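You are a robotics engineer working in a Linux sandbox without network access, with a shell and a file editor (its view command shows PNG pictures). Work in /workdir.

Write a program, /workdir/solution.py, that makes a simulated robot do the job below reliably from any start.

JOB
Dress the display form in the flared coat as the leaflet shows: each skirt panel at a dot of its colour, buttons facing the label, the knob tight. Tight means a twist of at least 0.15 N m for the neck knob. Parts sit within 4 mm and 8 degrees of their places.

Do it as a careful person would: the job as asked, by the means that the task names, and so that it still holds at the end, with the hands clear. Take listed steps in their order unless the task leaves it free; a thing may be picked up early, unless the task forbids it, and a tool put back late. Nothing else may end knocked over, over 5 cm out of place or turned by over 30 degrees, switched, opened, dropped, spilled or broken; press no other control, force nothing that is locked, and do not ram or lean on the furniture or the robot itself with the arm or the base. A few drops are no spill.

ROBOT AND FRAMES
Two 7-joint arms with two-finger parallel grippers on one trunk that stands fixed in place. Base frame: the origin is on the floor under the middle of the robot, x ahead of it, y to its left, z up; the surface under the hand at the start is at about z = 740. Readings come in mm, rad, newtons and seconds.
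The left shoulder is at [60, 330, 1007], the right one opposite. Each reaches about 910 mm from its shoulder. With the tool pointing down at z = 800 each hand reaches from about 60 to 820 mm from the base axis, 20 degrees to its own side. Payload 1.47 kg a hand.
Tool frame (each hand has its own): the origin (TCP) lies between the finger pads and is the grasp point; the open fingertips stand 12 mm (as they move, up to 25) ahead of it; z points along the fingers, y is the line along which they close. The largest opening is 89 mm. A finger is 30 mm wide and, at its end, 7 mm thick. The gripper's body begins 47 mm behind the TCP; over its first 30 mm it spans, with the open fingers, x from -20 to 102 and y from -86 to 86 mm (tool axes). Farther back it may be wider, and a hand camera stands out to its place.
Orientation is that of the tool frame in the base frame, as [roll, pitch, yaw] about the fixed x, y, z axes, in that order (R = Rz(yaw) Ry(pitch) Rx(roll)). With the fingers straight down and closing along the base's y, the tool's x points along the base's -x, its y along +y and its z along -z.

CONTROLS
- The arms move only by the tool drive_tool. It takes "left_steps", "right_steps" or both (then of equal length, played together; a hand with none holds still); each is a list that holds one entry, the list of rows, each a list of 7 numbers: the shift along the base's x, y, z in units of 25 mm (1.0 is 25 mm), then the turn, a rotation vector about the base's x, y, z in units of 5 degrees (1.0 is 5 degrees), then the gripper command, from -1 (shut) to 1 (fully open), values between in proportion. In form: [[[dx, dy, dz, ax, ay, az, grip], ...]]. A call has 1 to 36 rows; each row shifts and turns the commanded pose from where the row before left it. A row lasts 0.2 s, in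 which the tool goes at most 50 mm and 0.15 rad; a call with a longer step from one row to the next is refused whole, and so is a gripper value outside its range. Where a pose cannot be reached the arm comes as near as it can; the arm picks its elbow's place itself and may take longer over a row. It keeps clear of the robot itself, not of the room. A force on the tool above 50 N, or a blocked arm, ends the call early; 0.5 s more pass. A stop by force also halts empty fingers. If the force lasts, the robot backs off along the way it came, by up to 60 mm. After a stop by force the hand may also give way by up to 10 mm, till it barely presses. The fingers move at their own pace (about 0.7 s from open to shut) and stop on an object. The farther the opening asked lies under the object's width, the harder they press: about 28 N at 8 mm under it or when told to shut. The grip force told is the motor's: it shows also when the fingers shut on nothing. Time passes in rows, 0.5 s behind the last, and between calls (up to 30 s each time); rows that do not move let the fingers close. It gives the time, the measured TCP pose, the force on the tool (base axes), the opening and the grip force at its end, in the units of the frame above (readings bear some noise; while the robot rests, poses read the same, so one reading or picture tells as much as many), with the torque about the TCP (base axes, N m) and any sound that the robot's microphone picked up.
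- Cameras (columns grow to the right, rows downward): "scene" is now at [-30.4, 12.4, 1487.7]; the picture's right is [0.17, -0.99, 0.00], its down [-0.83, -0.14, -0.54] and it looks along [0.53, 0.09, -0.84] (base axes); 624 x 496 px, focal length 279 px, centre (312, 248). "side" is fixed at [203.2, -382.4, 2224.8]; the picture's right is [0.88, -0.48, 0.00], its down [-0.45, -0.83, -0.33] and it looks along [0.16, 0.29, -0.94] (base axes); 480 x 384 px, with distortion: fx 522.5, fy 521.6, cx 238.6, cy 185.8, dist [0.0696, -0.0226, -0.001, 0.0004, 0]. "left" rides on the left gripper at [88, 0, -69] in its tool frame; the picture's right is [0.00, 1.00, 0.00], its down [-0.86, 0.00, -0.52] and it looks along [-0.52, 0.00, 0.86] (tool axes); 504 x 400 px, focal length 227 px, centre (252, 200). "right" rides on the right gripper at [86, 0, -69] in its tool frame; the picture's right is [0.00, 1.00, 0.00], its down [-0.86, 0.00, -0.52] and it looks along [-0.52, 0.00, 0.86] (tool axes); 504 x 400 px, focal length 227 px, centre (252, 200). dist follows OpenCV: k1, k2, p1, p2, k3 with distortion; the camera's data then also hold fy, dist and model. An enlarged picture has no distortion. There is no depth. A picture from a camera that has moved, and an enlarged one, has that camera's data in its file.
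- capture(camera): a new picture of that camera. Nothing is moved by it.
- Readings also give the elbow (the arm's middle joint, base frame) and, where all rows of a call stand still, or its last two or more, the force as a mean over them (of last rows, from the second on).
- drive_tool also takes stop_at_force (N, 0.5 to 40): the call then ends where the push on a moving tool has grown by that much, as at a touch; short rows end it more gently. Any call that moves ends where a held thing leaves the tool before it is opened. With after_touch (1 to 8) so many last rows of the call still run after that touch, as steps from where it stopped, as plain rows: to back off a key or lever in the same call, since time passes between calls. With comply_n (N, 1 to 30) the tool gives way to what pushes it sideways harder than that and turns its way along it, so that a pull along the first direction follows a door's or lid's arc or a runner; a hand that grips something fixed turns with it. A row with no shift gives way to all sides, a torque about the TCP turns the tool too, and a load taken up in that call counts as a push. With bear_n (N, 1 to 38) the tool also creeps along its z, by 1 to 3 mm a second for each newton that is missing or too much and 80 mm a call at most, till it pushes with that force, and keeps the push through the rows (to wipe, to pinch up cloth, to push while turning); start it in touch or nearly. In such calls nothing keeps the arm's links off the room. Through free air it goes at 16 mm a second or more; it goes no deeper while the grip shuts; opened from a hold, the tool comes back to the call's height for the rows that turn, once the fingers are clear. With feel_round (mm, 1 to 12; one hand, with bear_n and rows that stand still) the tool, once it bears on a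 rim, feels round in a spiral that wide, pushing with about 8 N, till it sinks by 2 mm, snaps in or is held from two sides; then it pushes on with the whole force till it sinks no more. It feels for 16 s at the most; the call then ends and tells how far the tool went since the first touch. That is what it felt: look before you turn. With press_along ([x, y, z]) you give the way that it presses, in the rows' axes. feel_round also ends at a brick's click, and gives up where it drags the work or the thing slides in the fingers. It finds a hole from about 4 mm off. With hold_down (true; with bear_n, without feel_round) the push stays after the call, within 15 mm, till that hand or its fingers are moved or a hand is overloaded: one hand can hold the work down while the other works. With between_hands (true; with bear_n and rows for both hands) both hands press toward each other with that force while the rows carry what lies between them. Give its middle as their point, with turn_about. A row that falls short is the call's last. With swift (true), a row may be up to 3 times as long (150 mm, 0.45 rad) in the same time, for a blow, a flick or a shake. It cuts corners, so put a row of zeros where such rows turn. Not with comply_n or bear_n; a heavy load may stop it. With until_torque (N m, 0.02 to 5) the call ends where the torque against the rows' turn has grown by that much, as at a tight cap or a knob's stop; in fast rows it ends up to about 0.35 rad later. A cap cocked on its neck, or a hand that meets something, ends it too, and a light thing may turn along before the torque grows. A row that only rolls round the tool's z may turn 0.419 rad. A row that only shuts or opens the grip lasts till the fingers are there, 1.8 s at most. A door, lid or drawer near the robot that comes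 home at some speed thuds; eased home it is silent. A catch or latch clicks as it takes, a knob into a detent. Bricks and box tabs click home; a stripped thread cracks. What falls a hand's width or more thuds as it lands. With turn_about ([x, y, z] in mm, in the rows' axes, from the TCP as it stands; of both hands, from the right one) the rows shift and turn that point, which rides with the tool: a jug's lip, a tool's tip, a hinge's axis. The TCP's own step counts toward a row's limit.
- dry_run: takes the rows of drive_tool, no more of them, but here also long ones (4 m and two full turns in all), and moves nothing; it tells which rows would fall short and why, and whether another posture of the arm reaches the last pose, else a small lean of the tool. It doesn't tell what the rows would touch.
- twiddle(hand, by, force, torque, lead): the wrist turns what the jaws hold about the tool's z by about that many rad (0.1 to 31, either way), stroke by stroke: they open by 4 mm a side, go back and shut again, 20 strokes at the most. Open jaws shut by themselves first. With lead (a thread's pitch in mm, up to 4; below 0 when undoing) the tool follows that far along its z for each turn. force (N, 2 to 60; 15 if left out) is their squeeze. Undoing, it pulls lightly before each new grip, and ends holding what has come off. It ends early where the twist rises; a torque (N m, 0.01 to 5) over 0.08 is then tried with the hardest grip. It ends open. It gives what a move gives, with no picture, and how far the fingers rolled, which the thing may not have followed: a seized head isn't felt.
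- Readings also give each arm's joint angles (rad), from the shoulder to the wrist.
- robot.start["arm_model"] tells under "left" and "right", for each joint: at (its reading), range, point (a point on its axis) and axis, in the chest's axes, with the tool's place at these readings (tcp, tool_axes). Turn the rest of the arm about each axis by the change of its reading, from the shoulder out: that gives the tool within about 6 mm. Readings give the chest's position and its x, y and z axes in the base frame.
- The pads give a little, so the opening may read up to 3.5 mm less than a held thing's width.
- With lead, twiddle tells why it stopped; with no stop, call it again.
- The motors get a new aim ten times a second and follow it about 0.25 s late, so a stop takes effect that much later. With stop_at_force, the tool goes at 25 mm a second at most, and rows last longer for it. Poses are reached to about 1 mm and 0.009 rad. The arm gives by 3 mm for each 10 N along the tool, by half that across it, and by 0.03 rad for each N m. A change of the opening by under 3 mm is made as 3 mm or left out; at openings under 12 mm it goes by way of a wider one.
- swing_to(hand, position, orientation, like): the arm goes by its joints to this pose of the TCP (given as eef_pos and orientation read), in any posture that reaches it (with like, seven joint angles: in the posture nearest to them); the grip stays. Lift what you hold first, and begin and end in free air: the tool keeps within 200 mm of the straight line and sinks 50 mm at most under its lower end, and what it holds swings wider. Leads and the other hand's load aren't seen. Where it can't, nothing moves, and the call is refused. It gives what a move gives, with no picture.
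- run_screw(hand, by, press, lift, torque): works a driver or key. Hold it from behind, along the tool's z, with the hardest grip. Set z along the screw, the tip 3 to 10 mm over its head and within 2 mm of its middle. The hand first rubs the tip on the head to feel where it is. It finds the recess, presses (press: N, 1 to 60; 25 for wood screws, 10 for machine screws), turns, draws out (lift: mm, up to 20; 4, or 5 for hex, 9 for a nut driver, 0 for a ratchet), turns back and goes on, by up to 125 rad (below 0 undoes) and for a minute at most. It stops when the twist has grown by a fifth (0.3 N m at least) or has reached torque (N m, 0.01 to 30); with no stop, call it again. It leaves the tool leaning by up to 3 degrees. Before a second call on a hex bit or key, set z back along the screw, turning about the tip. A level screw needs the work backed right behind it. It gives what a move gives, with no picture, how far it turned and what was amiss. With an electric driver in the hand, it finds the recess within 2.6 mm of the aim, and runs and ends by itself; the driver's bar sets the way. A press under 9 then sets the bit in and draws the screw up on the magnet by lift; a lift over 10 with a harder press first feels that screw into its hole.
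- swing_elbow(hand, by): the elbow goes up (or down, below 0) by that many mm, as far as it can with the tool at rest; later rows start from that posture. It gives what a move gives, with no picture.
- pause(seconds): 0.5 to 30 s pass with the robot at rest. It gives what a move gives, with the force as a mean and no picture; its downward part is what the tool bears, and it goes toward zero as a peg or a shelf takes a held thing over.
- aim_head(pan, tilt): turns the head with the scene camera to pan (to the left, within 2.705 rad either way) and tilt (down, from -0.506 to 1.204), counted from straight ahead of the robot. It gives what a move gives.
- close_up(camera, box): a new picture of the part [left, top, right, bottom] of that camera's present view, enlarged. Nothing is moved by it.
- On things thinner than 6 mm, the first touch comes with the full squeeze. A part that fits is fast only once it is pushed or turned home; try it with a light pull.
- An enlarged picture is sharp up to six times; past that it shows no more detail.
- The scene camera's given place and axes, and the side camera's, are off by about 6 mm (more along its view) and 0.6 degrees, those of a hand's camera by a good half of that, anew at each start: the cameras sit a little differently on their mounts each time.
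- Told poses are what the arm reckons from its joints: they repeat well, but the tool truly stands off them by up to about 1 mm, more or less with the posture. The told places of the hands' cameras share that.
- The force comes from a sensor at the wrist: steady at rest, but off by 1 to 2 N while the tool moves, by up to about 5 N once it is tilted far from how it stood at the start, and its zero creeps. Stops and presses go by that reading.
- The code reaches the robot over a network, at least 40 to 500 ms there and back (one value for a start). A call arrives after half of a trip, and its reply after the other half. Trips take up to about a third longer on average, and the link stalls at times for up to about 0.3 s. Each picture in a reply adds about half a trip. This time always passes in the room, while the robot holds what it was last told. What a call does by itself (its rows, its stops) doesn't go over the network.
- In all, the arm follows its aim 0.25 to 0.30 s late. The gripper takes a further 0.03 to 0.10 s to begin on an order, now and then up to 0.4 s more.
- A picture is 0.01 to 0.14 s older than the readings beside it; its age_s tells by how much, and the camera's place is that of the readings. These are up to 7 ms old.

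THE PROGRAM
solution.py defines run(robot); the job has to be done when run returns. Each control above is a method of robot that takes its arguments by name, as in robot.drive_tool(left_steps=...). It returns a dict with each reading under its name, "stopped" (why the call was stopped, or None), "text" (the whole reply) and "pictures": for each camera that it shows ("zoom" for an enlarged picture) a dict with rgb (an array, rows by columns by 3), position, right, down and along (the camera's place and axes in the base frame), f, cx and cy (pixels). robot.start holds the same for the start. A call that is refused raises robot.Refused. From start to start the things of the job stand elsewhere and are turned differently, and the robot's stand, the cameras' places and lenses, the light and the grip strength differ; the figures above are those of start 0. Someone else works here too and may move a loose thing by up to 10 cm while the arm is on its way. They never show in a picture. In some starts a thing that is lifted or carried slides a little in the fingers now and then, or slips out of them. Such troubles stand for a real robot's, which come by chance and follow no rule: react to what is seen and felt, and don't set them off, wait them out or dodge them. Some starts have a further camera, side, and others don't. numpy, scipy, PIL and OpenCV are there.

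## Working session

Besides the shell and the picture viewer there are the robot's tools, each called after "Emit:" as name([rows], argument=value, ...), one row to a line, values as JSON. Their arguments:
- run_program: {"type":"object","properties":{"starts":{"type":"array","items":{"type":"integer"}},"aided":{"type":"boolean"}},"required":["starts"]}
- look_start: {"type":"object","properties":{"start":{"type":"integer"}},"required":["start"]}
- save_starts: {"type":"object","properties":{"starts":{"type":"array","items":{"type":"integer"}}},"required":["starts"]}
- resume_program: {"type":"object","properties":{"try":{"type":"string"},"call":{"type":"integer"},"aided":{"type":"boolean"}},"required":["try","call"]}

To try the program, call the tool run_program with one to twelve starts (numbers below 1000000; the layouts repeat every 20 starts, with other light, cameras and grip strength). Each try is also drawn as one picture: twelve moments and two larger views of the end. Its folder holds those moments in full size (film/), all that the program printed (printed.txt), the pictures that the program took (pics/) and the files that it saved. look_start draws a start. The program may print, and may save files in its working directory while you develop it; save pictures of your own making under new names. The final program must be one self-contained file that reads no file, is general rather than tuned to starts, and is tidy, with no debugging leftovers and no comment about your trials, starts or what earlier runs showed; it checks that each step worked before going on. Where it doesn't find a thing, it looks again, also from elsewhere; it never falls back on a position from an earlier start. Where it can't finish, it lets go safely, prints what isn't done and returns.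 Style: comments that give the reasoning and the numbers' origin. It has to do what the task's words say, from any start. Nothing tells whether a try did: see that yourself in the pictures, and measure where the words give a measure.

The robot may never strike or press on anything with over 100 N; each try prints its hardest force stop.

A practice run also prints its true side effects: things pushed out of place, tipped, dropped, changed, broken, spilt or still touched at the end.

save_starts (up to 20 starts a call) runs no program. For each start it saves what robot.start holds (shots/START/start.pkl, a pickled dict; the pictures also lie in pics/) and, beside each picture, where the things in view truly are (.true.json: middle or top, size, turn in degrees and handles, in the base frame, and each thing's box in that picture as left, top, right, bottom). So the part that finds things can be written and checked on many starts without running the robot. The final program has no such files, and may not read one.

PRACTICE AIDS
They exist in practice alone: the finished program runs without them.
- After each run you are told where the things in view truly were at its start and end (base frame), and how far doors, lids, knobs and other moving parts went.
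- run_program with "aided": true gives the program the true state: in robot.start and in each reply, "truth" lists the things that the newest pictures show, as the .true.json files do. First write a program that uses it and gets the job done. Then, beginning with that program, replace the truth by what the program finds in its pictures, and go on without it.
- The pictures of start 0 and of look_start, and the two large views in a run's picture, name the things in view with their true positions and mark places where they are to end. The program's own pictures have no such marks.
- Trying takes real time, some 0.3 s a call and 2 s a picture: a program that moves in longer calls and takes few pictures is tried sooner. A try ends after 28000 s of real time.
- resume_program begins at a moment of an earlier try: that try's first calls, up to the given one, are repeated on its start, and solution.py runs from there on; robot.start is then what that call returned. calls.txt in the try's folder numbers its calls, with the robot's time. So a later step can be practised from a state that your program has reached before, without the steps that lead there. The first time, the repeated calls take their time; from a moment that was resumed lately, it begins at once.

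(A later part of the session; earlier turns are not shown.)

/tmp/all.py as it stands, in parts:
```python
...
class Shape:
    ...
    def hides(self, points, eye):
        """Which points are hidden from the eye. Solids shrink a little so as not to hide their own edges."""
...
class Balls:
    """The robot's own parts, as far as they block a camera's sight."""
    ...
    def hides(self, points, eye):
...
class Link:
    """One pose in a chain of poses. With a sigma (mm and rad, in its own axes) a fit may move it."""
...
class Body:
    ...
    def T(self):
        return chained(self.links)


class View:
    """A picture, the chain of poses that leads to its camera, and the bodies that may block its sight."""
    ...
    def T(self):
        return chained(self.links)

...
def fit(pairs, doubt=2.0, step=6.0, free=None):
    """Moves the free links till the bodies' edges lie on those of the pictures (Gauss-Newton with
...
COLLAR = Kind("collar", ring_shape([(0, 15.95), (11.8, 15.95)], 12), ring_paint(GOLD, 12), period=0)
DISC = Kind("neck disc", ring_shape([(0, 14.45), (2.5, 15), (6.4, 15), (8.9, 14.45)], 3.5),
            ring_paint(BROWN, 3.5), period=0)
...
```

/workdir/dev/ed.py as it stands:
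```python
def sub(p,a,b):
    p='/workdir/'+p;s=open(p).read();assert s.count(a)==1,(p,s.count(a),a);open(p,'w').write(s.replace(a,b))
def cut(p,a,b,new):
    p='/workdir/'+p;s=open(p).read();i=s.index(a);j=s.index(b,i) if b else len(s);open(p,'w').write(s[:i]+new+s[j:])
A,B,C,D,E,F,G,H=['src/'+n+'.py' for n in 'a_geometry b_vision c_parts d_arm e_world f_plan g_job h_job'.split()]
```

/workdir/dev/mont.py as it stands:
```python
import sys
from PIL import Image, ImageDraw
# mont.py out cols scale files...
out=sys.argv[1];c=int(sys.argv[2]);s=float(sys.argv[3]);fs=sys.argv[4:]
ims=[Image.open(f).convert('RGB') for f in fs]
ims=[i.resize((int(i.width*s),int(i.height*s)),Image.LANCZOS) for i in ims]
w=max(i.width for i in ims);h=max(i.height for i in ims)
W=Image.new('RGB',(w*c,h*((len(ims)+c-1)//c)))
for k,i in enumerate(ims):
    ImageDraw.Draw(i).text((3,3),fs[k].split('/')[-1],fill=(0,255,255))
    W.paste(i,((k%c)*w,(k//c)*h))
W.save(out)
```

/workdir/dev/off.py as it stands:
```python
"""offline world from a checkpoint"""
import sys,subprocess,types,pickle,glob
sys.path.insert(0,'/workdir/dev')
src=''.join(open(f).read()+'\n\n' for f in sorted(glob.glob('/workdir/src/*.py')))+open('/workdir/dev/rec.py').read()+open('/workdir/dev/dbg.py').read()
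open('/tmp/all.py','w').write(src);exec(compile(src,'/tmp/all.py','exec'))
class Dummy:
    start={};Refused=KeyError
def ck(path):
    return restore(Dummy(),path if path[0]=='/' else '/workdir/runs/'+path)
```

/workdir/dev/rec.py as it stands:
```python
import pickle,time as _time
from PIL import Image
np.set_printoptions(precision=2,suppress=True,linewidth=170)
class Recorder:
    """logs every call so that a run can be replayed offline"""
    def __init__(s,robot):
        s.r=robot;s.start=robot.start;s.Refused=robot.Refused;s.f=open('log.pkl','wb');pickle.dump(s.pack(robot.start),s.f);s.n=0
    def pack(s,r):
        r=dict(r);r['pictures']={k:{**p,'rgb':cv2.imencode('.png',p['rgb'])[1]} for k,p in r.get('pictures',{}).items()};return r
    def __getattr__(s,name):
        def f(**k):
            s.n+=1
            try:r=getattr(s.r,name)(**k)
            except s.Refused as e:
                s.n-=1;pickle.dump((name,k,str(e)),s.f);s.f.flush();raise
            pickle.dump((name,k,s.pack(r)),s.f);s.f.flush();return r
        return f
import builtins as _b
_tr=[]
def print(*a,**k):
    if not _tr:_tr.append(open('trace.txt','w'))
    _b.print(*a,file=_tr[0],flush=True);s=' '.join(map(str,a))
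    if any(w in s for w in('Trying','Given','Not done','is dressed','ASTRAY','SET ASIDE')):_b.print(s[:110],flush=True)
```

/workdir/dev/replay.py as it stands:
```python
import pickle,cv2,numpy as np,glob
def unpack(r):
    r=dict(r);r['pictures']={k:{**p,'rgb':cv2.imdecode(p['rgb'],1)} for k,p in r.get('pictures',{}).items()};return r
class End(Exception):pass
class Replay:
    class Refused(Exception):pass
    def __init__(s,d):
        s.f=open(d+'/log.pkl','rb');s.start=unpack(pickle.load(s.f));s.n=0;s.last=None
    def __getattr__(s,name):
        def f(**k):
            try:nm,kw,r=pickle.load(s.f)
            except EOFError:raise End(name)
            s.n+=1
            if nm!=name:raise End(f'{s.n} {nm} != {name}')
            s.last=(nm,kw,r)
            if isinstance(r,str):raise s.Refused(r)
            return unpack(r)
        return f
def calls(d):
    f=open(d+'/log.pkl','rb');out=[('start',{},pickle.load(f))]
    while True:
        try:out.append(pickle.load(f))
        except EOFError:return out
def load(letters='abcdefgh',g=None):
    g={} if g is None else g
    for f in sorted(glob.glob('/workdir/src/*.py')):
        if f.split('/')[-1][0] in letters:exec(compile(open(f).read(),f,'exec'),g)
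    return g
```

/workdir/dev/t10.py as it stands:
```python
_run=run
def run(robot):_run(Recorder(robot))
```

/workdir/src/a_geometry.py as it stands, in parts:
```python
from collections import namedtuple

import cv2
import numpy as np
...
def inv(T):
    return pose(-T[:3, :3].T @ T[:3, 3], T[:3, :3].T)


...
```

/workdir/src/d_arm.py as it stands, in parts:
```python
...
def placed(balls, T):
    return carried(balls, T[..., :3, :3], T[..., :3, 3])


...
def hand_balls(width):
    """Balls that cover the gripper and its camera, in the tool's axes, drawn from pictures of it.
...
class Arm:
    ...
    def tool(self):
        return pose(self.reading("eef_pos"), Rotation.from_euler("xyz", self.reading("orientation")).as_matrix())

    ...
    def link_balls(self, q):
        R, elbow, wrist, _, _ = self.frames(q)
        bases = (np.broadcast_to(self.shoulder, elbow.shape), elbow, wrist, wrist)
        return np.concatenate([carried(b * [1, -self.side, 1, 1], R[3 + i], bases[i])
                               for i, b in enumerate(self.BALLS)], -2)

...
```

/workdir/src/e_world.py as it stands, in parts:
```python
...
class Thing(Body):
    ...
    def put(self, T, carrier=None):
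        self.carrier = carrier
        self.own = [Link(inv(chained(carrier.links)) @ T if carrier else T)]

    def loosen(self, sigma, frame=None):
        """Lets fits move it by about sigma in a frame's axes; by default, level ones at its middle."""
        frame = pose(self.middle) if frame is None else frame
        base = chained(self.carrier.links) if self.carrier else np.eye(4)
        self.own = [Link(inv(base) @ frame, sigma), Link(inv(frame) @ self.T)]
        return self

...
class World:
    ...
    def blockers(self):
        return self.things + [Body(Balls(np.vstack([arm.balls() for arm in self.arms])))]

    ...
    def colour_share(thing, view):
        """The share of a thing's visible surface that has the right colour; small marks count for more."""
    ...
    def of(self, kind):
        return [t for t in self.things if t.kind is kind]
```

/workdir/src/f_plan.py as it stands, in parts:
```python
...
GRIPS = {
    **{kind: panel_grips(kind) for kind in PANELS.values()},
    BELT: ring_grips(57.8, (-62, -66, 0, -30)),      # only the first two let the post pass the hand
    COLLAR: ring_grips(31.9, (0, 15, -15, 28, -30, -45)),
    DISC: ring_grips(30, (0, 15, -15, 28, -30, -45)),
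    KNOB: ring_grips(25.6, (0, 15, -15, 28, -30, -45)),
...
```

```bash
cd /workdir; python3 - <<'E'
exec(open('/workdir/dev/ed.py').read())
sub(A,'from collections import namedtuple\n','from collections import namedtuple\nfrom contextlib import suppress\n')
E
cat > /tmp/t_survey.py <<'E'
exec(open('/workdir/dev/off.py').read());print=_b.print
import os;os.makedirs('/tmp/rp',exist_ok=True);os.chdir('/tmp/rp')
from replay import Replay,End
r=Replay('/workdir/runs/029_start134')
try:_run(r)
except End as e:print('end',e,r.n)
E
python3 /tmp/t_survey.py 2>&1 | tail -5; dev/mk.sh abcdefgh dev/rec.py dev/dbg.py dev/t10.py
```

```text
Traceback (most recent call last):
  File "/tmp/t_survey.py", line 5, in <module>
    try:_run(r)
        ^^^^
NameError: name '_run' is not defined. Did you mean: 'run'?
```

```bash
cd /workdir; sed -i 's/_run(r)/run(r)/' /tmp/t_survey.py; python3 /tmp/t_survey.py 2>&1 | tail -5
```

```text
end swing_to 36
```

Emit:
run_program(starts=[137,129,133,125,127,134])

```text
start 137: the program ran to its end; ended at 1350 s after 672 calls; force stops 0; side effects: none; picture: runs/030_start137/film.png
truly, at the start (base frame, mm): skirt panel middle [508.0, 223.0, 755.0], turned 180.0 degrees; skirt panel middle [574.0, 223.0, 755.0], turned 180.0 degrees; skirt panel middle [640.0, 223.0, 755.0], turned 180.0 degrees; skirt panel middle [706.0, 223.0, 755.0], turned 180.0 degrees; skirt panel middle [772.0, 223.0, 755.0], turned 180.0 degrees; skirt panel middle [508.0, -203.0, 755.0], turned 0.0 degrees; skirt panel middle [574.0, -203.0, 755.0], turned 0.0 degrees; skirt panel middle [640.0, -203.0, 755.0], turned 0.0 degrees; skirt panel middle [706.0, -203.0, 755.0], turned 0.0 degrees; skirt panel middle [772.0, -203.0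, 755.0], turned 0.0 degrees; coat sleeve middle [720.0, 407.0, 816.0], turned 90.0 degrees; coat sleeve middle [720.0, 343.0, 816.0], turned -90.0 degrees; waist belt middle [694.0, -400.0, 755.0], turned 23.0 degrees; coat bodice middle [651.0, 409.0, 799.0], turned 101.0 degrees; stand collar middle [477.0, -86.0, 755.0], turned -57.0 degrees; neck disc middle [616.0, -406.0, 753.0], turned 81.0 degrees
truly, at the end (base frame, mm): skirt panel middle [664.0, -5.0, 830.0], turned 54.0 degrees; skirt panel middle [604.0, -24.0, 830.0], turned -18.0 degrees; skirt panel middle [663.0, 57.0, 830.0], turned 126.0 degrees; skirt panel middle [568.0, 26.0, 830.0], turned -90.0 degrees; skirt panel middle [604.0, 76.0, 830.0], turned -162.0 degrees; skirt panel middle [578.0, 57.0, 830.0], turned -126.0 degrees; skirt panel middle [637.0, 76.0, 830.0], turned 162.0 degrees; skirt panel middle [578.0, -6.0, 830.0], turned -54.0 degrees; skirt panel middle [673.0, 25.0, 830.0], turned 90.0 degrees; skirt panel middle [637.0, -24.0, 830.0], turned 18.0 degrees; coat sleeve middle [620.0, 75.0, 941.0], turned 90.0 degrees; coat sleeve middle [620.0, -24.0, 941.0], turned -90.0 degrees; waist belt middle [621.0, 26.0, 898.0], turned 56.0 degrees; coat bodice middle [620.0, 25.0, 954.0], turned -90.0 degrees; stand collar middle [620.0, 26.0, 993.0], turned -26.0 degrees; neck disc middle [621.0, 25.0, 1008.0], turned 147.0 degrees
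The form is dressed and the knob is tight.

start 129: the program ran to its end; ended at 1545 s after 714 calls; force stops 0; side effects: none; picture: runs/030_start129/film.png
truly, at the start (base frame, mm): skirt panel middle [458.0, 273.0, 755.0], turned 180.0 degrees; skirt panel middle [524.0, 273.0, 755.0], turned 180.0 degrees; skirt panel middle [590.0, 273.0, 755.0], turned 180.0 degrees; skirt panel middle [656.0, 273.0, 755.0], turned 180.0 degrees; skirt panel middle [722.0, 273.0, 755.0], turned 180.0 degrees; skirt panel middle [458.0, -153.0, 755.0], turned 0.0 degrees; skirt panel middle [524.0, -153.0, 755.0], turned 0.0 degrees; skirt panel middle [590.0, -153.0, 755.0], turned 0.0 degrees; skirt panel middle [656.0, -153.0, 755.0], turned 0.0 degrees; skirt panel middle [722.0, -153.0, 755.0], turned 0.0 degrees; coat sleeve middle [670.0, 457.0, 816.0], turned 90.0 degrees; coat sleeve middle [670.0, 393.0, 816.0], turned -90.0 degrees; waist belt middle [756.0, -389.0, 752.0], turned -99.0 degrees; coat bodice middle [837.0, 369.0, 767.0], turned -99.0 degrees; stand collar middle [505.0, -385.0, 753.0], turned -98.0 degrees; neck disc middle [527.0, -305.0, 753.0], turned -50.0 degrees
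truly, at the end (base frame, mm): skirt panel middle [595.0, 110.0, 830.0], turned -162.0 degrees; skirt panel middle [653.0, 90.0, 830.0], turned 125.0 degrees; skirt panel middle [594.0, 10.0, 830.0], turned -18.0 degrees; skirt panel middle [653.0, 27.0, 830.0], turned 54.0 degrees; skirt panel middle [558.0, 60.0, 830.0], turned -90.0 degrees; skirt panel middle [626.0, 9.0, 830.0], turned 18.0 degrees; skirt panel middle [627.0, 109.0, 830.0], turned 162.0 degrees; skirt panel middle [568.0, 30.0, 830.0], turned -54.0 degrees; skirt panel middle [663.0, 59.0, 830.0], turned 90.0 degrees; skirt panel middle [568.0, 91.0, 830.0], turned -126.0 degrees; coat sleeve middle [611.0, 109.0, 941.0], turned 90.0 degrees; coat sleeve middle [611.0, 10.0, 941.0], turned -90.0 degrees; waist belt middle [612.0, 60.0, 898.0], turned -46.0 degrees; coat bodice middle [611.0, 59.0, 954.0], turned -90.0 degrees; stand collar middle [611.0, 60.0, 993.0], turned -90.0 degrees; neck disc middle [611.0, 60.0, 1008.0], turned 31.0 degrees
Trying again: the right arm's swing ended early: stopped (right hand): the held thing left the tool; the comma
[267 525s] ASTRAY cream panel [ 478. -134.  805.] right
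[496 1027s] ASTRAY bodice [ 475. -117.  776.] None
The form is dressed and the knob is tight.

start 133: the program ran to its end; ended at 1340 s after 617 calls; force stops 0; side effects: none; picture: runs/030_start133/film.png
truly, at the start (base frame, mm): skirt panel middle [308.0, 173.0, 755.0], turned 180.0 degrees; skirt panel middle [374.0, 173.0, 755.0], turned 180.0 degrees; skirt panel middle [440.0, 173.0, 755.0], turned 180.0 degrees; skirt panel middle [506.0, 173.0, 755.0], turned 180.0 degrees; skirt panel middle [572.0, 173.0, 755.0], turned 180.0 degrees; skirt panel middle [308.0, -253.0, 755.0], turned 0.0 degrees; skirt panel middle [374.0, -253.0, 755.0], turned 0.0 degrees; skirt panel middle [440.0, -253.0, 755.0], turned 0.0 degrees; skirt panel middle [506.0, -253.0, 755.0], turned 0.0 degrees; skirt panel middle [572.0, -253.0, 755.0], turned 0.0 degrees; coat sleeve middle [520.0, 357.0, 816.0], turned 90.0 degrees; coat sleeve middle [520.0, 293.0, 816.0], turned -90.0 degrees; waist belt middle [356.0, -457.0, 755.0], turned 75.0 degrees; coat bodice middle [457.0, 489.0, 767.0], turned 175.0 degrees; stand collar middle [265.0, -463.0, 755.0], turned 114.0 degrees; neck disc middle [428.0, -447.0, 753.0], turned 171.0 degrees
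truly, at the end (base frame, mm): skirt panel middle [502.0, -71.0, 830.0], turned 54.0 degrees; skirt panel middle [407.0, -39.0, 830.0], turned -90.0 degrees; skirt panel middle [502.0, -9.0, 830.0], turned 126.0 degrees; skirt panel middle [443.0, -90.0, 830.0], turned -18.0 degrees; skirt panel middle [444.0, 9.0, 830.0], turned -162.0 degrees; skirt panel middle [477.0, 10.0, 830.0], turned 162.0 degrees; skirt panel middle [417.0, -71.0, 830.0], turned -54.0 degrees; skirt panel middle [417.0, -9.0, 830.0], turned -126.0 degrees; skirt panel middle [476.0, -90.0, 830.0], turned 18.0 degrees; skirt panel middle [513.0, -39.0, 830.0], turned 90.0 degrees; coat sleeve middle [459.0, -89.0, 941.0], turned -90.0 degrees; coat sleeve middle [460.0, 10.0, 941.0], turned 90.0 degrees; waist belt middle [460.0, -40.0, 898.0], turned 107.0 degrees; coat bodice middle [459.0, -40.0, 954.0], turned -90.0 degrees; stand collar middle [459.0, -39.0, 993.0], turned 80.0 degrees; neck disc middle [460.0, -40.0, 1008.0], turned -161.0 degrees
[490 971s] ASTRAY collar [ 265. -463.  755.] None
[534 1058s] ASTRAY neck disc [ 428. -446.  756.] None
The form is dressed and the knob is tight.

start 125: the program ran to its end; ended at 1306 s after 671 calls; force stops 0; side effects: none; picture: runs/030_start125/film.png
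truly, at the start (base frame, mm): skirt panel middle [358.0, 273.0, 755.0], turned 180.0 degrees; skirt panel middle [424.0, 273.0, 755.0], turned 180.0 degrees; skirt panel middle [490.0, 273.0, 755.0], turned 180.0 degrees; skirt panel middle [556.0, 273.0, 755.0], turned 180.0 degrees; skirt panel middle [622.0, 273.0, 755.0], turned 180.0 degrees; skirt panel middle [358.0, -153.0, 755.0], turned 0.0 degrees; skirt panel middle [424.0, -153.0, 755.0], turned 0.0 degrees; skirt panel middle [490.0, -153.0, 755.0], turned 0.0 degrees; skirt panel middle [556.0, -153.0, 755.0], turned 0.0 degrees; skirt panel middle [622.0, -153.0, 755.0], turned 0.0 degrees; coat sleeve middle [570.0, 457.0, 816.0], turned 90.0 degrees; coat sleeve middle [570.0, 393.0, 816.0], turned -90.0 degrees; waist belt middle [320.0, -16.0, 755.0], turned 135.0 degrees; coat bodice middle [415.0, 542.0, 790.0], turned 107.0 degrees; stand collar middle [507.0, -297.0, 755.0], turned -64.0 degrees; neck disc middle [487.0, -385.0, 751.0], turned -158.0 degrees
truly, at the end (base frame, mm): skirt panel middle [457.0, 59.0, 830.0], turned -90.0 degrees; skirt panel middle [553.0, 89.0, 830.0], turned 126.0 degrees; skirt panel middle [495.0, 9.0, 830.0], turned -18.0 degrees; skirt panel middle [552.0, 28.0, 830.0], turned 54.0 degrees; skirt panel middle [495.0, 109.0, 830.0], turned -162.0 degrees; skirt panel middle [468.0, 28.0, 830.0], turned -54.0 degrees; skirt panel middle [526.0, 8.0, 830.0], turned 18.0 degrees; skirt panel middle [527.0, 109.0, 830.0], turned 162.0 degrees; skirt panel middle [467.0, 90.0, 830.0], turned -126.0 degrees; skirt panel middle [563.0, 59.0, 830.0], turned 90.0 degrees; coat sleeve middle [511.0, 109.0, 941.0], turned 89.0 degrees; coat sleeve middle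 [510.0, 10.0, 941.0], turned -91.0 degrees; waist belt middle [511.0, 59.0, 898.0], turned 101.0 degrees; coat bodice middle [511.0, 59.0, 954.0], turned -91.0 degrees; stand collar middle [511.0, 59.0, 993.0], turned -13.0 degrees; neck disc middle [511.0, 59.0, 1008.0], turned -66.0 degrees
Trying again: the neck disc is not to be made out in the hand.
Trying again: the neck disc is not to be made out in the hand.
[590 1043s] SET ASIDE neck disc
[590 1043s] ASTRAY neck disc [ 451. -215.  754.] None
The form is dressed and the knob is tight.

start 127: the program ran to its end; ended at 1318 s after 596 calls; force stops 0; side effects: none; picture: runs/030_start127/film.png
truly, at the start (base frame, mm): skirt panel middle [308.0, 273.0, 755.0], turned 180.0 degrees; skirt panel middle [374.0, 273.0, 755.0], turned 180.0 degrees; skirt panel middle [440.0, 273.0, 755.0], turned 180.0 degrees; skirt panel middle [506.0, 273.0, 755.0], turned 180.0 degrees; skirt panel middle [572.0, 273.0, 755.0], turned 180.0 degrees; skirt panel middle [308.0, -153.0, 755.0], turned 0.0 degrees; skirt panel middle [374.0, -153.0, 755.0], turned 0.0 degrees; skirt panel middle [440.0, -153.0, 755.0], turned 0.0 degrees; skirt panel middle [506.0, -153.0, 755.0], turned 0.0 degrees; skirt panel middle [572.0, -153.0, 755.0], turned 0.0 degrees; coat sleeve middle [520.0, 457.0, 816.0], turned 90.0 degrees; coat sleeve middle [520.0, 393.0, 816.0], turned -90.0 degrees; waist belt middle [284.0, -331.0, 755.0], turned -40.0 degrees; coat bodice middle [407.0, 532.0, 794.0], turned -56.0 degrees; stand collar middle [361.0, -321.0, 755.0], turned -11.0 degrees; neck disc middle [464.0, -350.0, 753.0], turned 174.0 degrees
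truly, at the end (base frame, mm): skirt panel middle [501.0, 29.0, 830.0], turned 54.0 degrees; skirt panel middle [443.0, 111.0, 830.0], turned -162.0 degrees; skirt panel middle [501.0, 92.0, 830.0], turned 126.0 degrees; skirt panel middle [407.0, 61.0, 830.0], turned -90.0 degrees; skirt panel middle [443.0, 11.0, 830.0], turned -18.0 degrees; skirt panel middle [417.0, 30.0, 830.0], turned -54.0 degrees; skirt panel middle [475.0, 111.0, 830.0], turned 162.0 degrees; skirt panel middle [474.0, 11.0, 830.0], turned 18.0 degrees; skirt panel middle [417.0, 92.0, 830.0], turned -126.0 degrees; skirt panel middle [512.0, 61.0, 830.0], turned 90.0 degrees; coat sleeve middle [459.0, 12.0, 941.0], turned -90.0 degrees; coat sleeve middle [459.0, 111.0, 941.0], turned 90.0 degrees; waist belt middle [459.0, 61.0, 898.0], turned -71.0 degrees; coat bodice middle [459.0, 61.0, 954.0], turned -90.0 degrees; stand collar middle [459.0, 62.0, 993.0], turned -132.0 degrees; neck disc middle [459.0, 61.0, 1008.0], turned -124.0 degrees
The form is dressed and the knob is tight.

start 134: the program ran to its end; ended at 1352 s after 643 calls; force stops 0; side effects: none; picture: runs/030_start134/film.png
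truly, at the start (base frame, mm): skirt panel middle [408.0, 223.0, 755.0], turned 180.0 degrees; skirt panel middle [474.0, 223.0, 755.0], turned 180.0 degrees; skirt panel middle [540.0, 223.0, 755.0], turned 180.0 degrees; skirt panel middle [606.0, 223.0, 755.0], turned 180.0 degrees; skirt panel middle [672.0, 223.0, 755.0], turned 180.0 degrees; skirt panel middle [408.0, -203.0, 755.0], turned 0.0 degrees; skirt panel middle [474.0, -203.0, 755.0], turned 0.0 degrees; skirt panel middle [540.0, -203.0, 755.0], turned 0.0 degrees; skirt panel middle [606.0, -203.0, 755.0], turned 0.0 degrees; skirt panel middle [672.0, -203.0, 755.0], turned 0.0 degrees; coat sleeve middle [620.0, 407.0, 816.0], turned 90.0 degrees; coat sleeve middle [620.0, 343.0, 816.0], turned -90.0 degrees; waist belt middle [458.0, -369.0, 755.0], turned 61.0 degrees; coat bodice middle [706.0, 442.0, 799.0], turned 79.0 degrees; stand collar middle [379.0, -369.0, 755.0], turned -78.0 degrees; neck disc middle [650.0, -412.0, 753.0], turned 68.0 degrees
truly, at the end (base frame, mm): skirt panel middle [505.0, 11.0, 830.0], turned -90.0 degrees; skirt panel middle [601.0, -19.0, 830.0], turned 54.0 degrees; skirt panel middle [542.0, -38.0, 830.0], turned -18.0 degrees; skirt panel middle [601.0, 43.0, 830.0], turned 126.0 degrees; skirt panel middle [542.0, 61.0, 830.0], turned -162.0 degrees; skirt panel middle [574.0, 62.0, 830.0], turned 162.0 degrees; skirt panel middle [574.0, -38.0, 830.0], turned 18.0 degrees; skirt panel middle [516.0, 43.0, 830.0], turned -126.0 degrees; skirt panel middle [611.0, 12.0, 830.0], turned 90.0 degrees; skirt panel middle [515.0, -19.0, 830.0], turned -54.0 degrees; coat sleeve middle [559.0, -38.0, 941.0], turned -89.0 degrees; coat sleeve middle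 [557.0, 60.0, 941.0], turned 91.0 degrees; waist belt middle [559.0, 11.0, 898.0], turned 64.0 degrees; coat bodice middle [558.0, 11.0, 954.0], turned -89.0 degrees; stand collar middle [558.0, 11.0, 993.0], turned -142.0 degrees; neck disc middle [559.0, 11.0, 1008.0], turned 93.0 degrees
The form is dressed and the knob is tight.
```

```bash
cd /workdir/runs; echo 133; awk '/^\[4[89][0-9] |^\[5[0-5][0-9] /' 030_start133/trace.txt | cut -c1-190 | head -50; echo 125;  awk '/^\[5[6-9][0-9]|^\[60[0-9]|Trying/' 030_start125/trace.txt | cut -c1-190 | head -50; grep -h twiddle 030*/trace.txt | cut -c1-200
```

```text
133
[482 950s]   review belt 0.29 [-0.8  0.6 -0.6 -0.7  0.8 -0.1] 3
[482 950s]   review bodice 0.2 [ 0.6 -0.2 -0.4 -0.1 -0.1 -0.3] 3
[482 950s]   review sleeve 0.32 [ 0.3 -0.   0.4 -0.3  1.9 -0.1] 3
[482 950s]   review sleeve 0.15 [ 0.3  0.1  0.5 -0.2  0.5 -0.2] 3
[482 950s] checkpoint review 1208
[490 971s] refit collar 0.58 2 moved [-0.5 -0.8  0.6 -3.5  1.1  6.6]
[490 971s] ASTRAY collar [ 265. -463.  755.] None
[490 971s] checkpoint  1227
[494 979s] FOUND collar [ 265. -463.  755.] up [0.01 0.01 1.  ]
[494 979s] checkpoint  1237
[497 988s] refit collar 0.78 2 moved [ 0.6 -0.1 -0.4 -0.4  0.3 -3. ]
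[500 995s] take collar right True cost 0.0 grip [6] w 32.0 F [-0.9  1.1  1.4]
[503 997s] refit collar 0.74 2 moved [-0.1 -0.2  1.2 -0.3 -0.1 -1.5]
[511 1018s] refit collar 0.82 2 moved [-0.2  0.1 -0.1 -0.   0.  -0.3]
[511 1018s]   sight [-0.   0.  57.9 -0.2  0.2 -0.1] F [-0.9  0.9  1.2] w 32.0
[514 1021s] refit collar 0.9 2 moved [ 0.1  0.   0.2  0.1  0.3 -0.5]
[514 1021s]   sight [ 0.1 -0.6 20.7  0.2  0.3 -0.5] F [-0.7  0.9  1.2] w 32.0
[516 1027s] refit collar 0.88 1 moved [ 0.1 -0.  -0.1 -0.1 -0.1  0.6]
[516 1027s]   sight [ 0.2 -0.7  0.5 -0.1 -0.3  0.5] F [-0.8  0.8  1.3] w 32.0
[520 1031s] refit collar 0.84 2 moved [0.2 0.1 0.  0.2 0.6 0.5]
[520 1031s] INSPECT collar True [ 0.3 -0.4  0.5  0.1  0.2  0.1] form [459.8 -39.6 765.2] -179.9
[520 1031s] checkpoint  1311
[527 1044s] refit neck disc 0.91 1 moved [-0.2 -0.2  0.6  0.1 -0.4 -1.4]
[532 1054s] take neck disc right False cost 0.0 grip [0] w 44.0 F [-0.6  0.1  0.2]
[534 1058s] refit neck disc 0.0 1 moved [-0.8  0.4  2.1 -0.2  1.2  0.2]
[534 1058s] ASTRAY neck disc [ 428. -446.  756.] None
[534 1058s] checkpoint  1335
[541 1071s] FOUND neck disc [ 379. -397.  754.] up [ 0.01 -0.    1.  ]
[541 1071s] checkpoint  1350
[545 1078s] refit neck disc 0.85 2 moved [-0.1 -0.9 -0.3 -0.   0.6  0.4]
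[548 1085s] take neck disc right True cost 0.0 grip [2] w 29.6 F [-0.5  0.  -0.2]
[551 1088s] refit neck disc 0.67 2 moved [ 0.3 -0.3  0.6 -0.7 -0.4 -0.6]
[555 1094s] refit neck disc 0.79 2 moved [-0.3 -0.1 -0.2 -0.1  0.2 -0.1]
[555 1094s]   sight [-0.3  1.  44.5 -0.1  0.1 -0.1] F [-0.9 -0.5 -0.3] w 29.6
[558 1099s] refit neck disc 0.71 2 moved [-0.2  0.3 -0.1  0.2  0.1 -0. ]
[558 1099s]   sight [-0.7  0.8 19.9 -0.1  0.   0.1] F [-0.6 -0.4 -0.1] w 29.6
125
[560 994s] refit collar 0.79 2 moved [ 0.4 -0.1  0.4 -0.2 -1.3  0.6]
[560 994s]   sight [ 0.5  0.1 22.3 -0.1 -1.4  0.9] F [ 0.2  0.  -0.1] w 31.5
[563 998s] refit collar 0.79 2 moved [ 0.   0.   0.  -0.  -0.1  0.3]
[563 998s]   sight [-0.9 -0.3 21.4  0.1  0.   0.5] F [ 0.   0.1 -0.3] w 31.5
[565 1005s] refit collar 0.88 1 moved [ 0.2 -0.   0.2  0.1 -0.5  0.4]
[565 1005s]   sight [-0.3 -0.6  1.2 -0.  -0.4  0.4] F [ 0.3  0.2 -0.3] w 31.5
[569 1008s] refit collar 0.91 2 moved [-0.3  0.  -0.7 -0.5  0.7 -0.7]
[569 1008s] INSPECT collar True [-0.1 -0.5  0.4 -0.3  0.3 -0.1] form [511.2  58.2 764.7] 179.8
[569 1008s] checkpoint  1395
[575 1017s] refit neck disc 0.89 2 moved [ 0.9  1.2  2.3  2.1 -5.8 -0.2]
[575 1017s] take neck disc right False cost 0.0 grip [2] w 42.8 F [0.  0.2 0. ]
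[578 1022s] refit neck disc 0.84 2 moved [ 0.8  0.   0.5  0.1 -0.5  2.9]
[581 1028s] take neck disc right True cost 0.0 grip [0] w 29.9 F [0.4 0.1 0. ]
[584 1030s] refit neck disc 0.4 2 moved [-1.7  0.2 -0.   2.3  2.9 -1.8]
Trying again: the neck disc is not to be made out in the hand.
[586 1030s] refit neck disc 0.41 2 moved [-0.2 -0.  -0.2  0.1  0.2 -1.1]
Trying again: the neck disc is not to be made out in the hand.
[588]    stopped: row 16 (right hand): the force on the tool changed by as much as [0.2 0.1 0. ]
[590 1043s] SET ASIDE neck disc
[590 1043s] ASTRAY neck disc [ 451. -215.  754.] None
[590 1043s] checkpoint  1438
[595] second look neck disc 0.87 [ 449. -215.  754.] [ 0. -0.  1.] -> (array([ 449., -215.,  754.]), array([-0.,  0.,  1.])) [np.float64(0.8)] 52
[595 1049s] FOUND neck disc [ 449. -215.  754.] up [-0.  0.  1.]
[595 1049s] checkpoint  1453
[600 1065s] refit neck disc 0.89 2 moved [-0.5  0.3 -0.1 -0.  -0.2  3.3]
[603 1070s] take neck disc right True cost 0.0 grip [0] w 29.9 F [0.1 0.  0.2]
[605 1073s] refit neck disc 0.8 1 moved [-0.   0.1 -0.2 -0.2  0.1  0.5]
[609 1078s] refit neck disc 0.6 2 moved [-0.1 -0.1 -0.1 -0.   0.2  1.4]
[609 1078s]   sight [-0.4  0.1 45.1 -0.3 -0.1  1.8] F [ 0.3 -0.1 -0.2] w 29.9
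[640] twiddle 31 20.595 7 None [510.6, 57.7, 1043.3]
[644] twiddle 31 15.533 6 None [510.8, 57.6, 1038.3]
[648] twiddle 31 1.92 4 the twist at the wrist rose to the torque asked for [510.9, 57.7, 1038.4]
[562] twiddle 31 15.708 6 None [458.4, 60.4, 1042.3]
[566] twiddle 31 15.533 6 None [458.7, 60.7, 1040.7]
[570] twiddle 31 12.252 8 None [458.9, 62.5, 1037.6]
[573] twiddle 31 3.997 4 the twist at the wrist rose to the torque asked for [458.7, 60.9, 1038.7]
[689] twiddle 31 20.246 7 None [610.1, 59.7, 1043.8]
[693] twiddle 31 15.533 6 None [610.2, 59.4, 1039.9]
[697] twiddle 31 2.164 3 the twist at the wrist rose to the torque asked for [610.7, 60.0, 1039.4]
[587] twiddle 31 20.769 7 None [459.7, -40.3, 1041.5]
[590] twiddle 31 15.882 6 None [459.8, -40.3, 1039.9]
[594] twiddle 31 1.658 4 the twist at the wrist rose to the torque asked for [460.0, -39.9, 1039.2]
[612] twiddle 31 18.85 7 None [557.4, 11.9, 1042.1]
[616] twiddle 31 15.708 6 None [557.9, 11.5, 1039.7]
[620] twiddle 31 3.176 4 the twist at the wrist rose to the torque asked for [558.0, 11.8, 1039.5]
[645] twiddle 31 19.024 7 None [621.1, 25.5, 1042.3]
[649] twiddle 31 15.708 6 None [621.6, 26.7, 1039.2]
[653] twiddle 31 3.176 4 the twist at the wrist rose to the torque asked for [621.3, 25.7, 1039.7]
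```

```bash
cd /workdir/runs; ls 030_start125/o05[89]* 030_start125/o06[01]*  030_start133/o049*; python3 ../dev/mont.py /tmp/m.png 1 1.0 030_start125/o0584_refit.jpg 030_start133/o0490_refit.jpg
```

```text
030_start125/o0584_refit.jpg
030_start125/o0586_refit.jpg
030_start125/o0595_second.jpg
030_start125/o0600_refit.jpg
030_start125/o0609_refit.jpg
030_start125/o0609_sight.jpg
030_start125/o0612_refit.jpg
030_start125/o0612_sight.jpg
030_start125/o0614_refit.jpg
030_start125/o0614_sight.jpg
030_start125/o0618_inspect.jpg
030_start133/o0490_refit.jpg
030_start133/o0494_second.jpg
030_start133/o0497_refit.jpg
```

View /tmp/m.png

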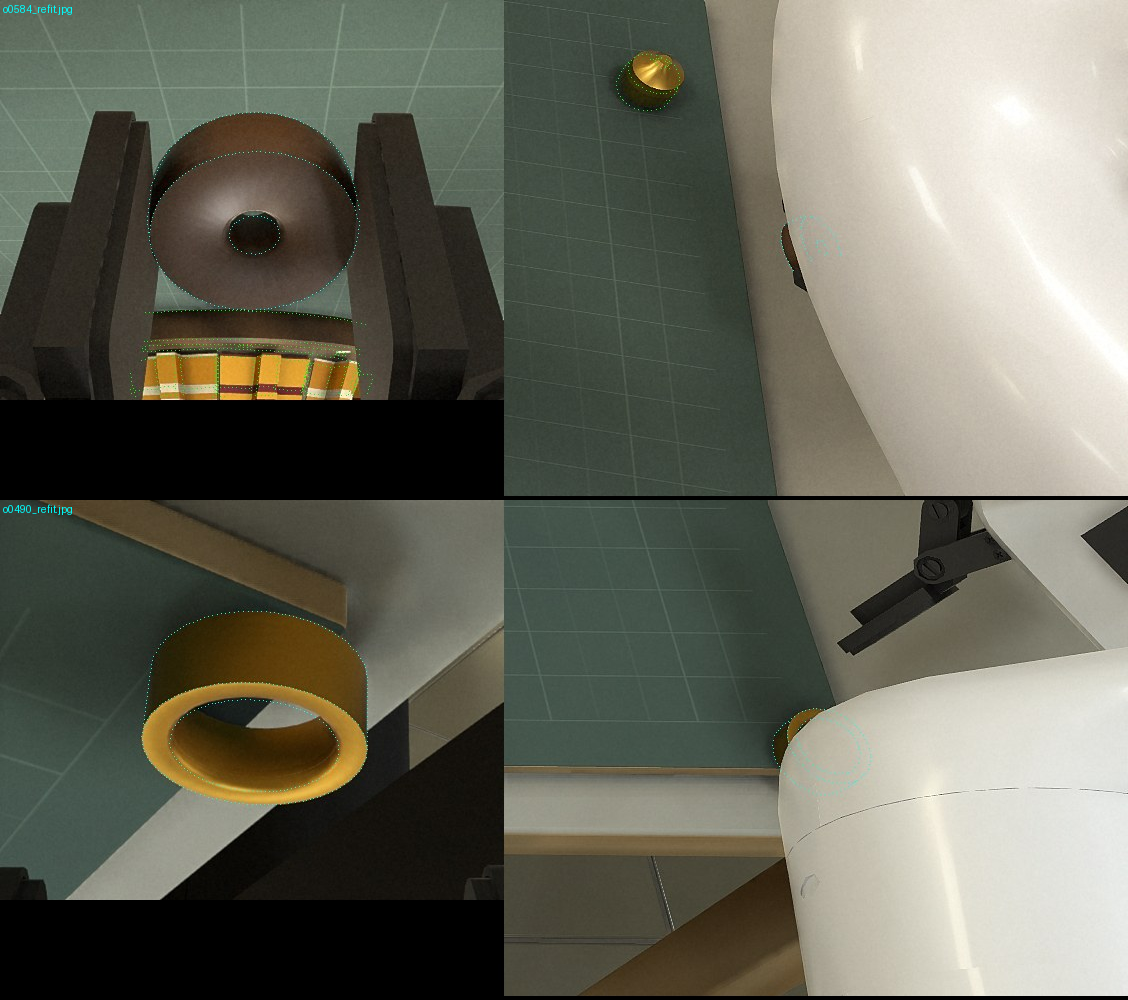

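```bash
cd /workdir; cat > /tmp/occ.py <<'E'
exec(open('/workdir/dev/off.py').read());print=_b.print
from replay import calls,unpack
for run_,n,ckn,kind in (('030_start125',584,'ck0569',DISC),('030_start133',490,'ck0490',COLLAR)):
    C=[c for c in calls('/workdir/runs/'+run_) if not isinstance(c[2],str)]
    d=ck(f'{run_}/{ckn}.pkl');w=d.world
    d.rig.now.update({k:v for k,v in C[n][2].items() if k!='pictures'})
    for m in range(n,n-6,-1):
        if 'right_joint angles' in C[m][2]:d.rig.now.update({k:v for k,v in C[m][2].items() if k!='pictures'});break
    a=d.rig.arms['right'];t=w.of(kind)[0]
    if kind is DISC:t.put(a.tool@inv(GRIPS[DISC][0].T),a)
    eye=w.scene_camera.T[:3,3]
    for grow in (0,6,10,14,18,24):
        b=np.vstack([a.link_balls(a.q)+[0,0,0,grow],placed(hand_balls(a.width),a.tool)])
        print(run_,grow,Balls(b).hides(t.corners,eye).mean().round(2))
    for m in (n-1,n):
        p=list(unpack(C[m][2])['pictures'].values())[0];nm=C[m][1]['camera']
        v=View(p,a.links+[a.mount] if nm!='scene' else [Link(w.scene_camera.T)],w.blockers(),w.casts[nm])
        t.loosen((2,0.05));print(nm,fit([(v,t)],3,5),w.colour_share(t,v))
E
python3 /tmp/occ.py
```

```text
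030_start125 0 0.32
030_start125 6 0.37
030_start125 10 0.63
030_start125 14 0.99
030_start125 18 1.0
030_start125 24 1.0
right [(0.7417840375586855, 213)] 0.422244199238185
scene [(0.2391304347826087, 46)] 0.12147297353557654
030_start133 0 0.0
030_start133 6 0.0
030_start133 10 0.0
030_start133 14 0.0
030_start133 18 0.0
030_start133 24 0.0
right [(0.7985611510791367, 278)] 0.8595435694304366
scene [(0.2672413793103448, 116)] 0.2156226934704234
```

```bash
cd /workdir/runs; cat 028*/trace.txt 030*/trace.txt | grep refit | sed -E 's/^\[[^]]*\] refit //; s/ moved.*//' | python3 -c "
import sys,collections,numpy as np
D=collections.defaultdict(list)
for l in sys.stdin:
    *k,m,n=l.split();D[' '.join(k),n].append(float(m))
for k,v in sorted(D.items()):print(k,len(v),np.median(v),sorted(v)[:10])
"; awk '/^\[2[5-9][0-9] |Trying|^\[49[0-9]|^\[5[0-2][0-9]/' 030_start129/trace.txt | cut -c1-170 | grep -v carried| head -70
```

```text
('belt', '1') 40 0.94 [0.81, 0.82, 0.82, 0.82, 0.84, 0.85, 0.85, 0.85, 0.85, 0.86]
('belt', '2') 87 0.92 [0.81, 0.81, 0.84, 0.85, 0.86, 0.86, 0.88, 0.89, 0.89, 0.89]
('bodice', '1') 14 0.935 [0.64, 0.66, 0.66, 0.66, 0.86, 0.91, 0.93, 0.94, 0.95, 0.96]
('bodice', '2') 124 0.96 [0.34, 0.39, 0.47, 0.8, 0.84, 0.84, 0.85, 0.86, 0.86, 0.87]
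('collar', '1') 9 0.78 [0.72, 0.73, 0.75, 0.77, 0.78, 0.83, 0.84, 0.88, 0.88]
('collar', '2') 71 0.8 [0.0, 0.0, 0.58, 0.64, 0.69, 0.7, 0.7, 0.73, 0.73, 0.73]
('cream panel', '1') 63 0.94 [0.87, 0.87, 0.87, 0.87, 0.88, 0.88, 0.88, 0.89, 0.91, 0.91]
('cream panel', '2') 310 0.89 [0.72, 0.76, 0.77, 0.78, 0.78, 0.78, 0.78, 0.79, 0.79, 0.8]
('knob', '1') 27 0.89 [0.81, 0.84, 0.85, 0.85, 0.86, 0.88, 0.88, 0.88, 0.88, 0.88]
('knob', '2') 118 0.885 [0.68, 0.78, 0.8, 0.82, 0.82, 0.83, 0.83, 0.84, 0.84, 0.84]
('neck disc', '1') 18 0.89 [0.0, 0.6, 0.62, 0.67, 0.72, 0.8, 0.85, 0.87, 0.88, 0.9]
('neck disc', '2') 68 0.835 [0.4, 0.41, 0.54, 0.55, 0.55, 0.58, 0.59, 0.6, 0.6, 0.67]
('red panel', '1') 91 0.91 [0.8, 0.81, 0.81, 0.81, 0.82, 0.84, 0.84, 0.85, 0.86, 0.86]
('red panel', '2') 276 0.895 [0.74, 0.77, 0.78, 0.78, 0.79, 0.79, 0.79, 0.79, 0.8, 0.8]
('sleeve', '1') 12 0.905 [0.87, 0.88, 0.89, 0.89, 0.9, 0.9, 0.91, 0.92, 0.93, 0.94]
('sleeve', '2') 135 0.86 [0.73, 0.75, 0.76, 0.77, 0.78, 0.78, 0.78, 0.78, 0.78, 0.79]
[252 502s] refit cream panel 0.91 2 moved [ 0.1  0.1  0.2  0.1  0.1 -0.4]
[252 502s]   sight [-0.6 -0.4  1.4  0.4 -2.5 -0.3] F [-0.3 -3.1  1. ] w 10.0
[256 506s] refit cream panel 0.92 2 moved [ 0.3  0.1 -1.5 -0.   2.2 -0.1]
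[256 506s] INSPECT cream panel True [-0.3  0.1 -0.2  0.4 -0.3 -0.4] form [609.2  59.9 765.3] -179.8
[256 506s] checkpoint  654
[260 513s] refit cream panel 0.89 2 moved [-0.1  0.9  0.7  0.4  0.5  0.4]
[263 519s] take cream panel right True cost 0.0 grip [0] w 10.0 F [0.  0.2 0.5]
[266 522s] refit cream panel 0.9 2 moved [ 0.3 -0.4  0.3 -0.1  0.1  0.1]
Trying again: the right arm's swing ended early: stopped (right hand): the held thing left the tool; the commanded pose is now the measured one.
[267 525s] ASTRAY cream panel [ 478. -134.  805.] right
[267 525s] checkpoint  675
[273 534s] FOUND cream panel [ 467. -146.  755.] up [0.88 0.   0.47]
[273 534s] checkpoint  685
[278 542s] refit cream panel 0.87 2 moved [-1.4 -1.3  0.8 -0.2 -0.1  0.3]
[281 549s] take cream panel right True cost 0.0 grip [0] w 10.0 F [-0.4  0.   0.4]
[284 552s] refit cream panel 0.91 2 moved [ 0.3 -0.3 -0.1 -0.  -0.3 -0. ]
[288 557s] refit cream panel 0.88 2 moved [ 0.1 -0.  -0.1 -0.1  0.1  0.2]
[288 557s]   sight [22.1  0.9 31.3 -0.2 -2.4 -0.2] F [-0.4 -0.2  0.3] w 10.0
[291 560s] refit cream panel 0.82 2 moved [ 0.3 -0.   0.2  0.1  0.  -0.1]
[291 560s]   sight [ 0.1  0.5 12.1  0.  -2.4 -0.4] F [-0.6  0.   0.7] w 10.0
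[294 565s] refit cream panel 0.79 2 moved [ 0.6 -0.1  0.8 -0.3  0.1  0.3]
[294 565s]   sight [ 0.2  0.   1.5 -0.1 -2.4  0.2] F [-0.6 -0.1  0.5] w 10.0
[298 571s] refit cream panel 0.92 2 moved [ 0.6  0.2 -1.2  0.1  2.7  0.1]
[298 571s] INSPECT cream panel True [ 0.6  0.2  0.1 -0.   0.3  0.2] form [608.4  59.9 765.8] -179.8
[298 571s] checkpoint  731
[496 1027s] refit bodice 0.34 2 moved [ -1.7  -9.1  -0.9   0.8   0.2 177.8]
[496 1027s] ASTRAY bodice [ 475. -117.  776.] None
[496 1027s] checkpoint  1299
[502] second look bodice 0.99 [ 458. -105.  777.] [0.92 0.4  0.03] -> (array([ 458., -105.,  776.]), array([0.91, 0.4 , 0.04])) [np.float64(1.0)] 10
[502 1037s] FOUND bodice [ 458. -105.  776.] up [0.91 0.4  0.04]
[502 1037s] checkpoint  1311
[507 1044s] refit bodice 0.94 2 moved [-0.1  0.5  0.3  0.1  0.2  0. ]
[510 1051s] take bodice right True cost 0.4 grip [8] w 21.8 F [-0.8  1.5  0.6]
[513 1054s] refit bodice 0.99 2 moved [ 0.  -0.4  0.1 -0.3 -0.   0.2]
[517 1059s] refit bodice 0.95 2 moved [-0.2  0.2  0.   0.1  0.1 -0.2]
[517 1059s]   sight [ -1.7   1.4 142.4   0.2   0.   -0.1] F [-1.1 -3.8  0.8] w 21.8
[520 1062s] refit bodice 0.98 2 moved [ 0.1 -0.1 -0.  -0.  -0.1  0. ]
[520 1062s]   sight [  0.   -0.5 120.    0.2   0.    0.1] F [-1.2 -3.1  0.5] w 21.8
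[524 1077s] refit bodice 0.98 1 moved [ 0.3  0.1 -0.   0.1 -0.3 -0. ]
[524 1077s]   sight [-0.5  0.6  1.3  0.3 -0.3  0.1] F [-1.  -3.2  0.8] w 21.8
[527 1081s] refit bodice 0.95 1 moved [-0.  -0.3 -2.  -0.3  0.5  0.1]
[527 1081s] INSPECT bodice True [-0.2  0.2 -0.5 -0.   0.1  0.2] form [610.3  59.6 765.3] 179.6
[527 1081s] checkpoint  1364
```

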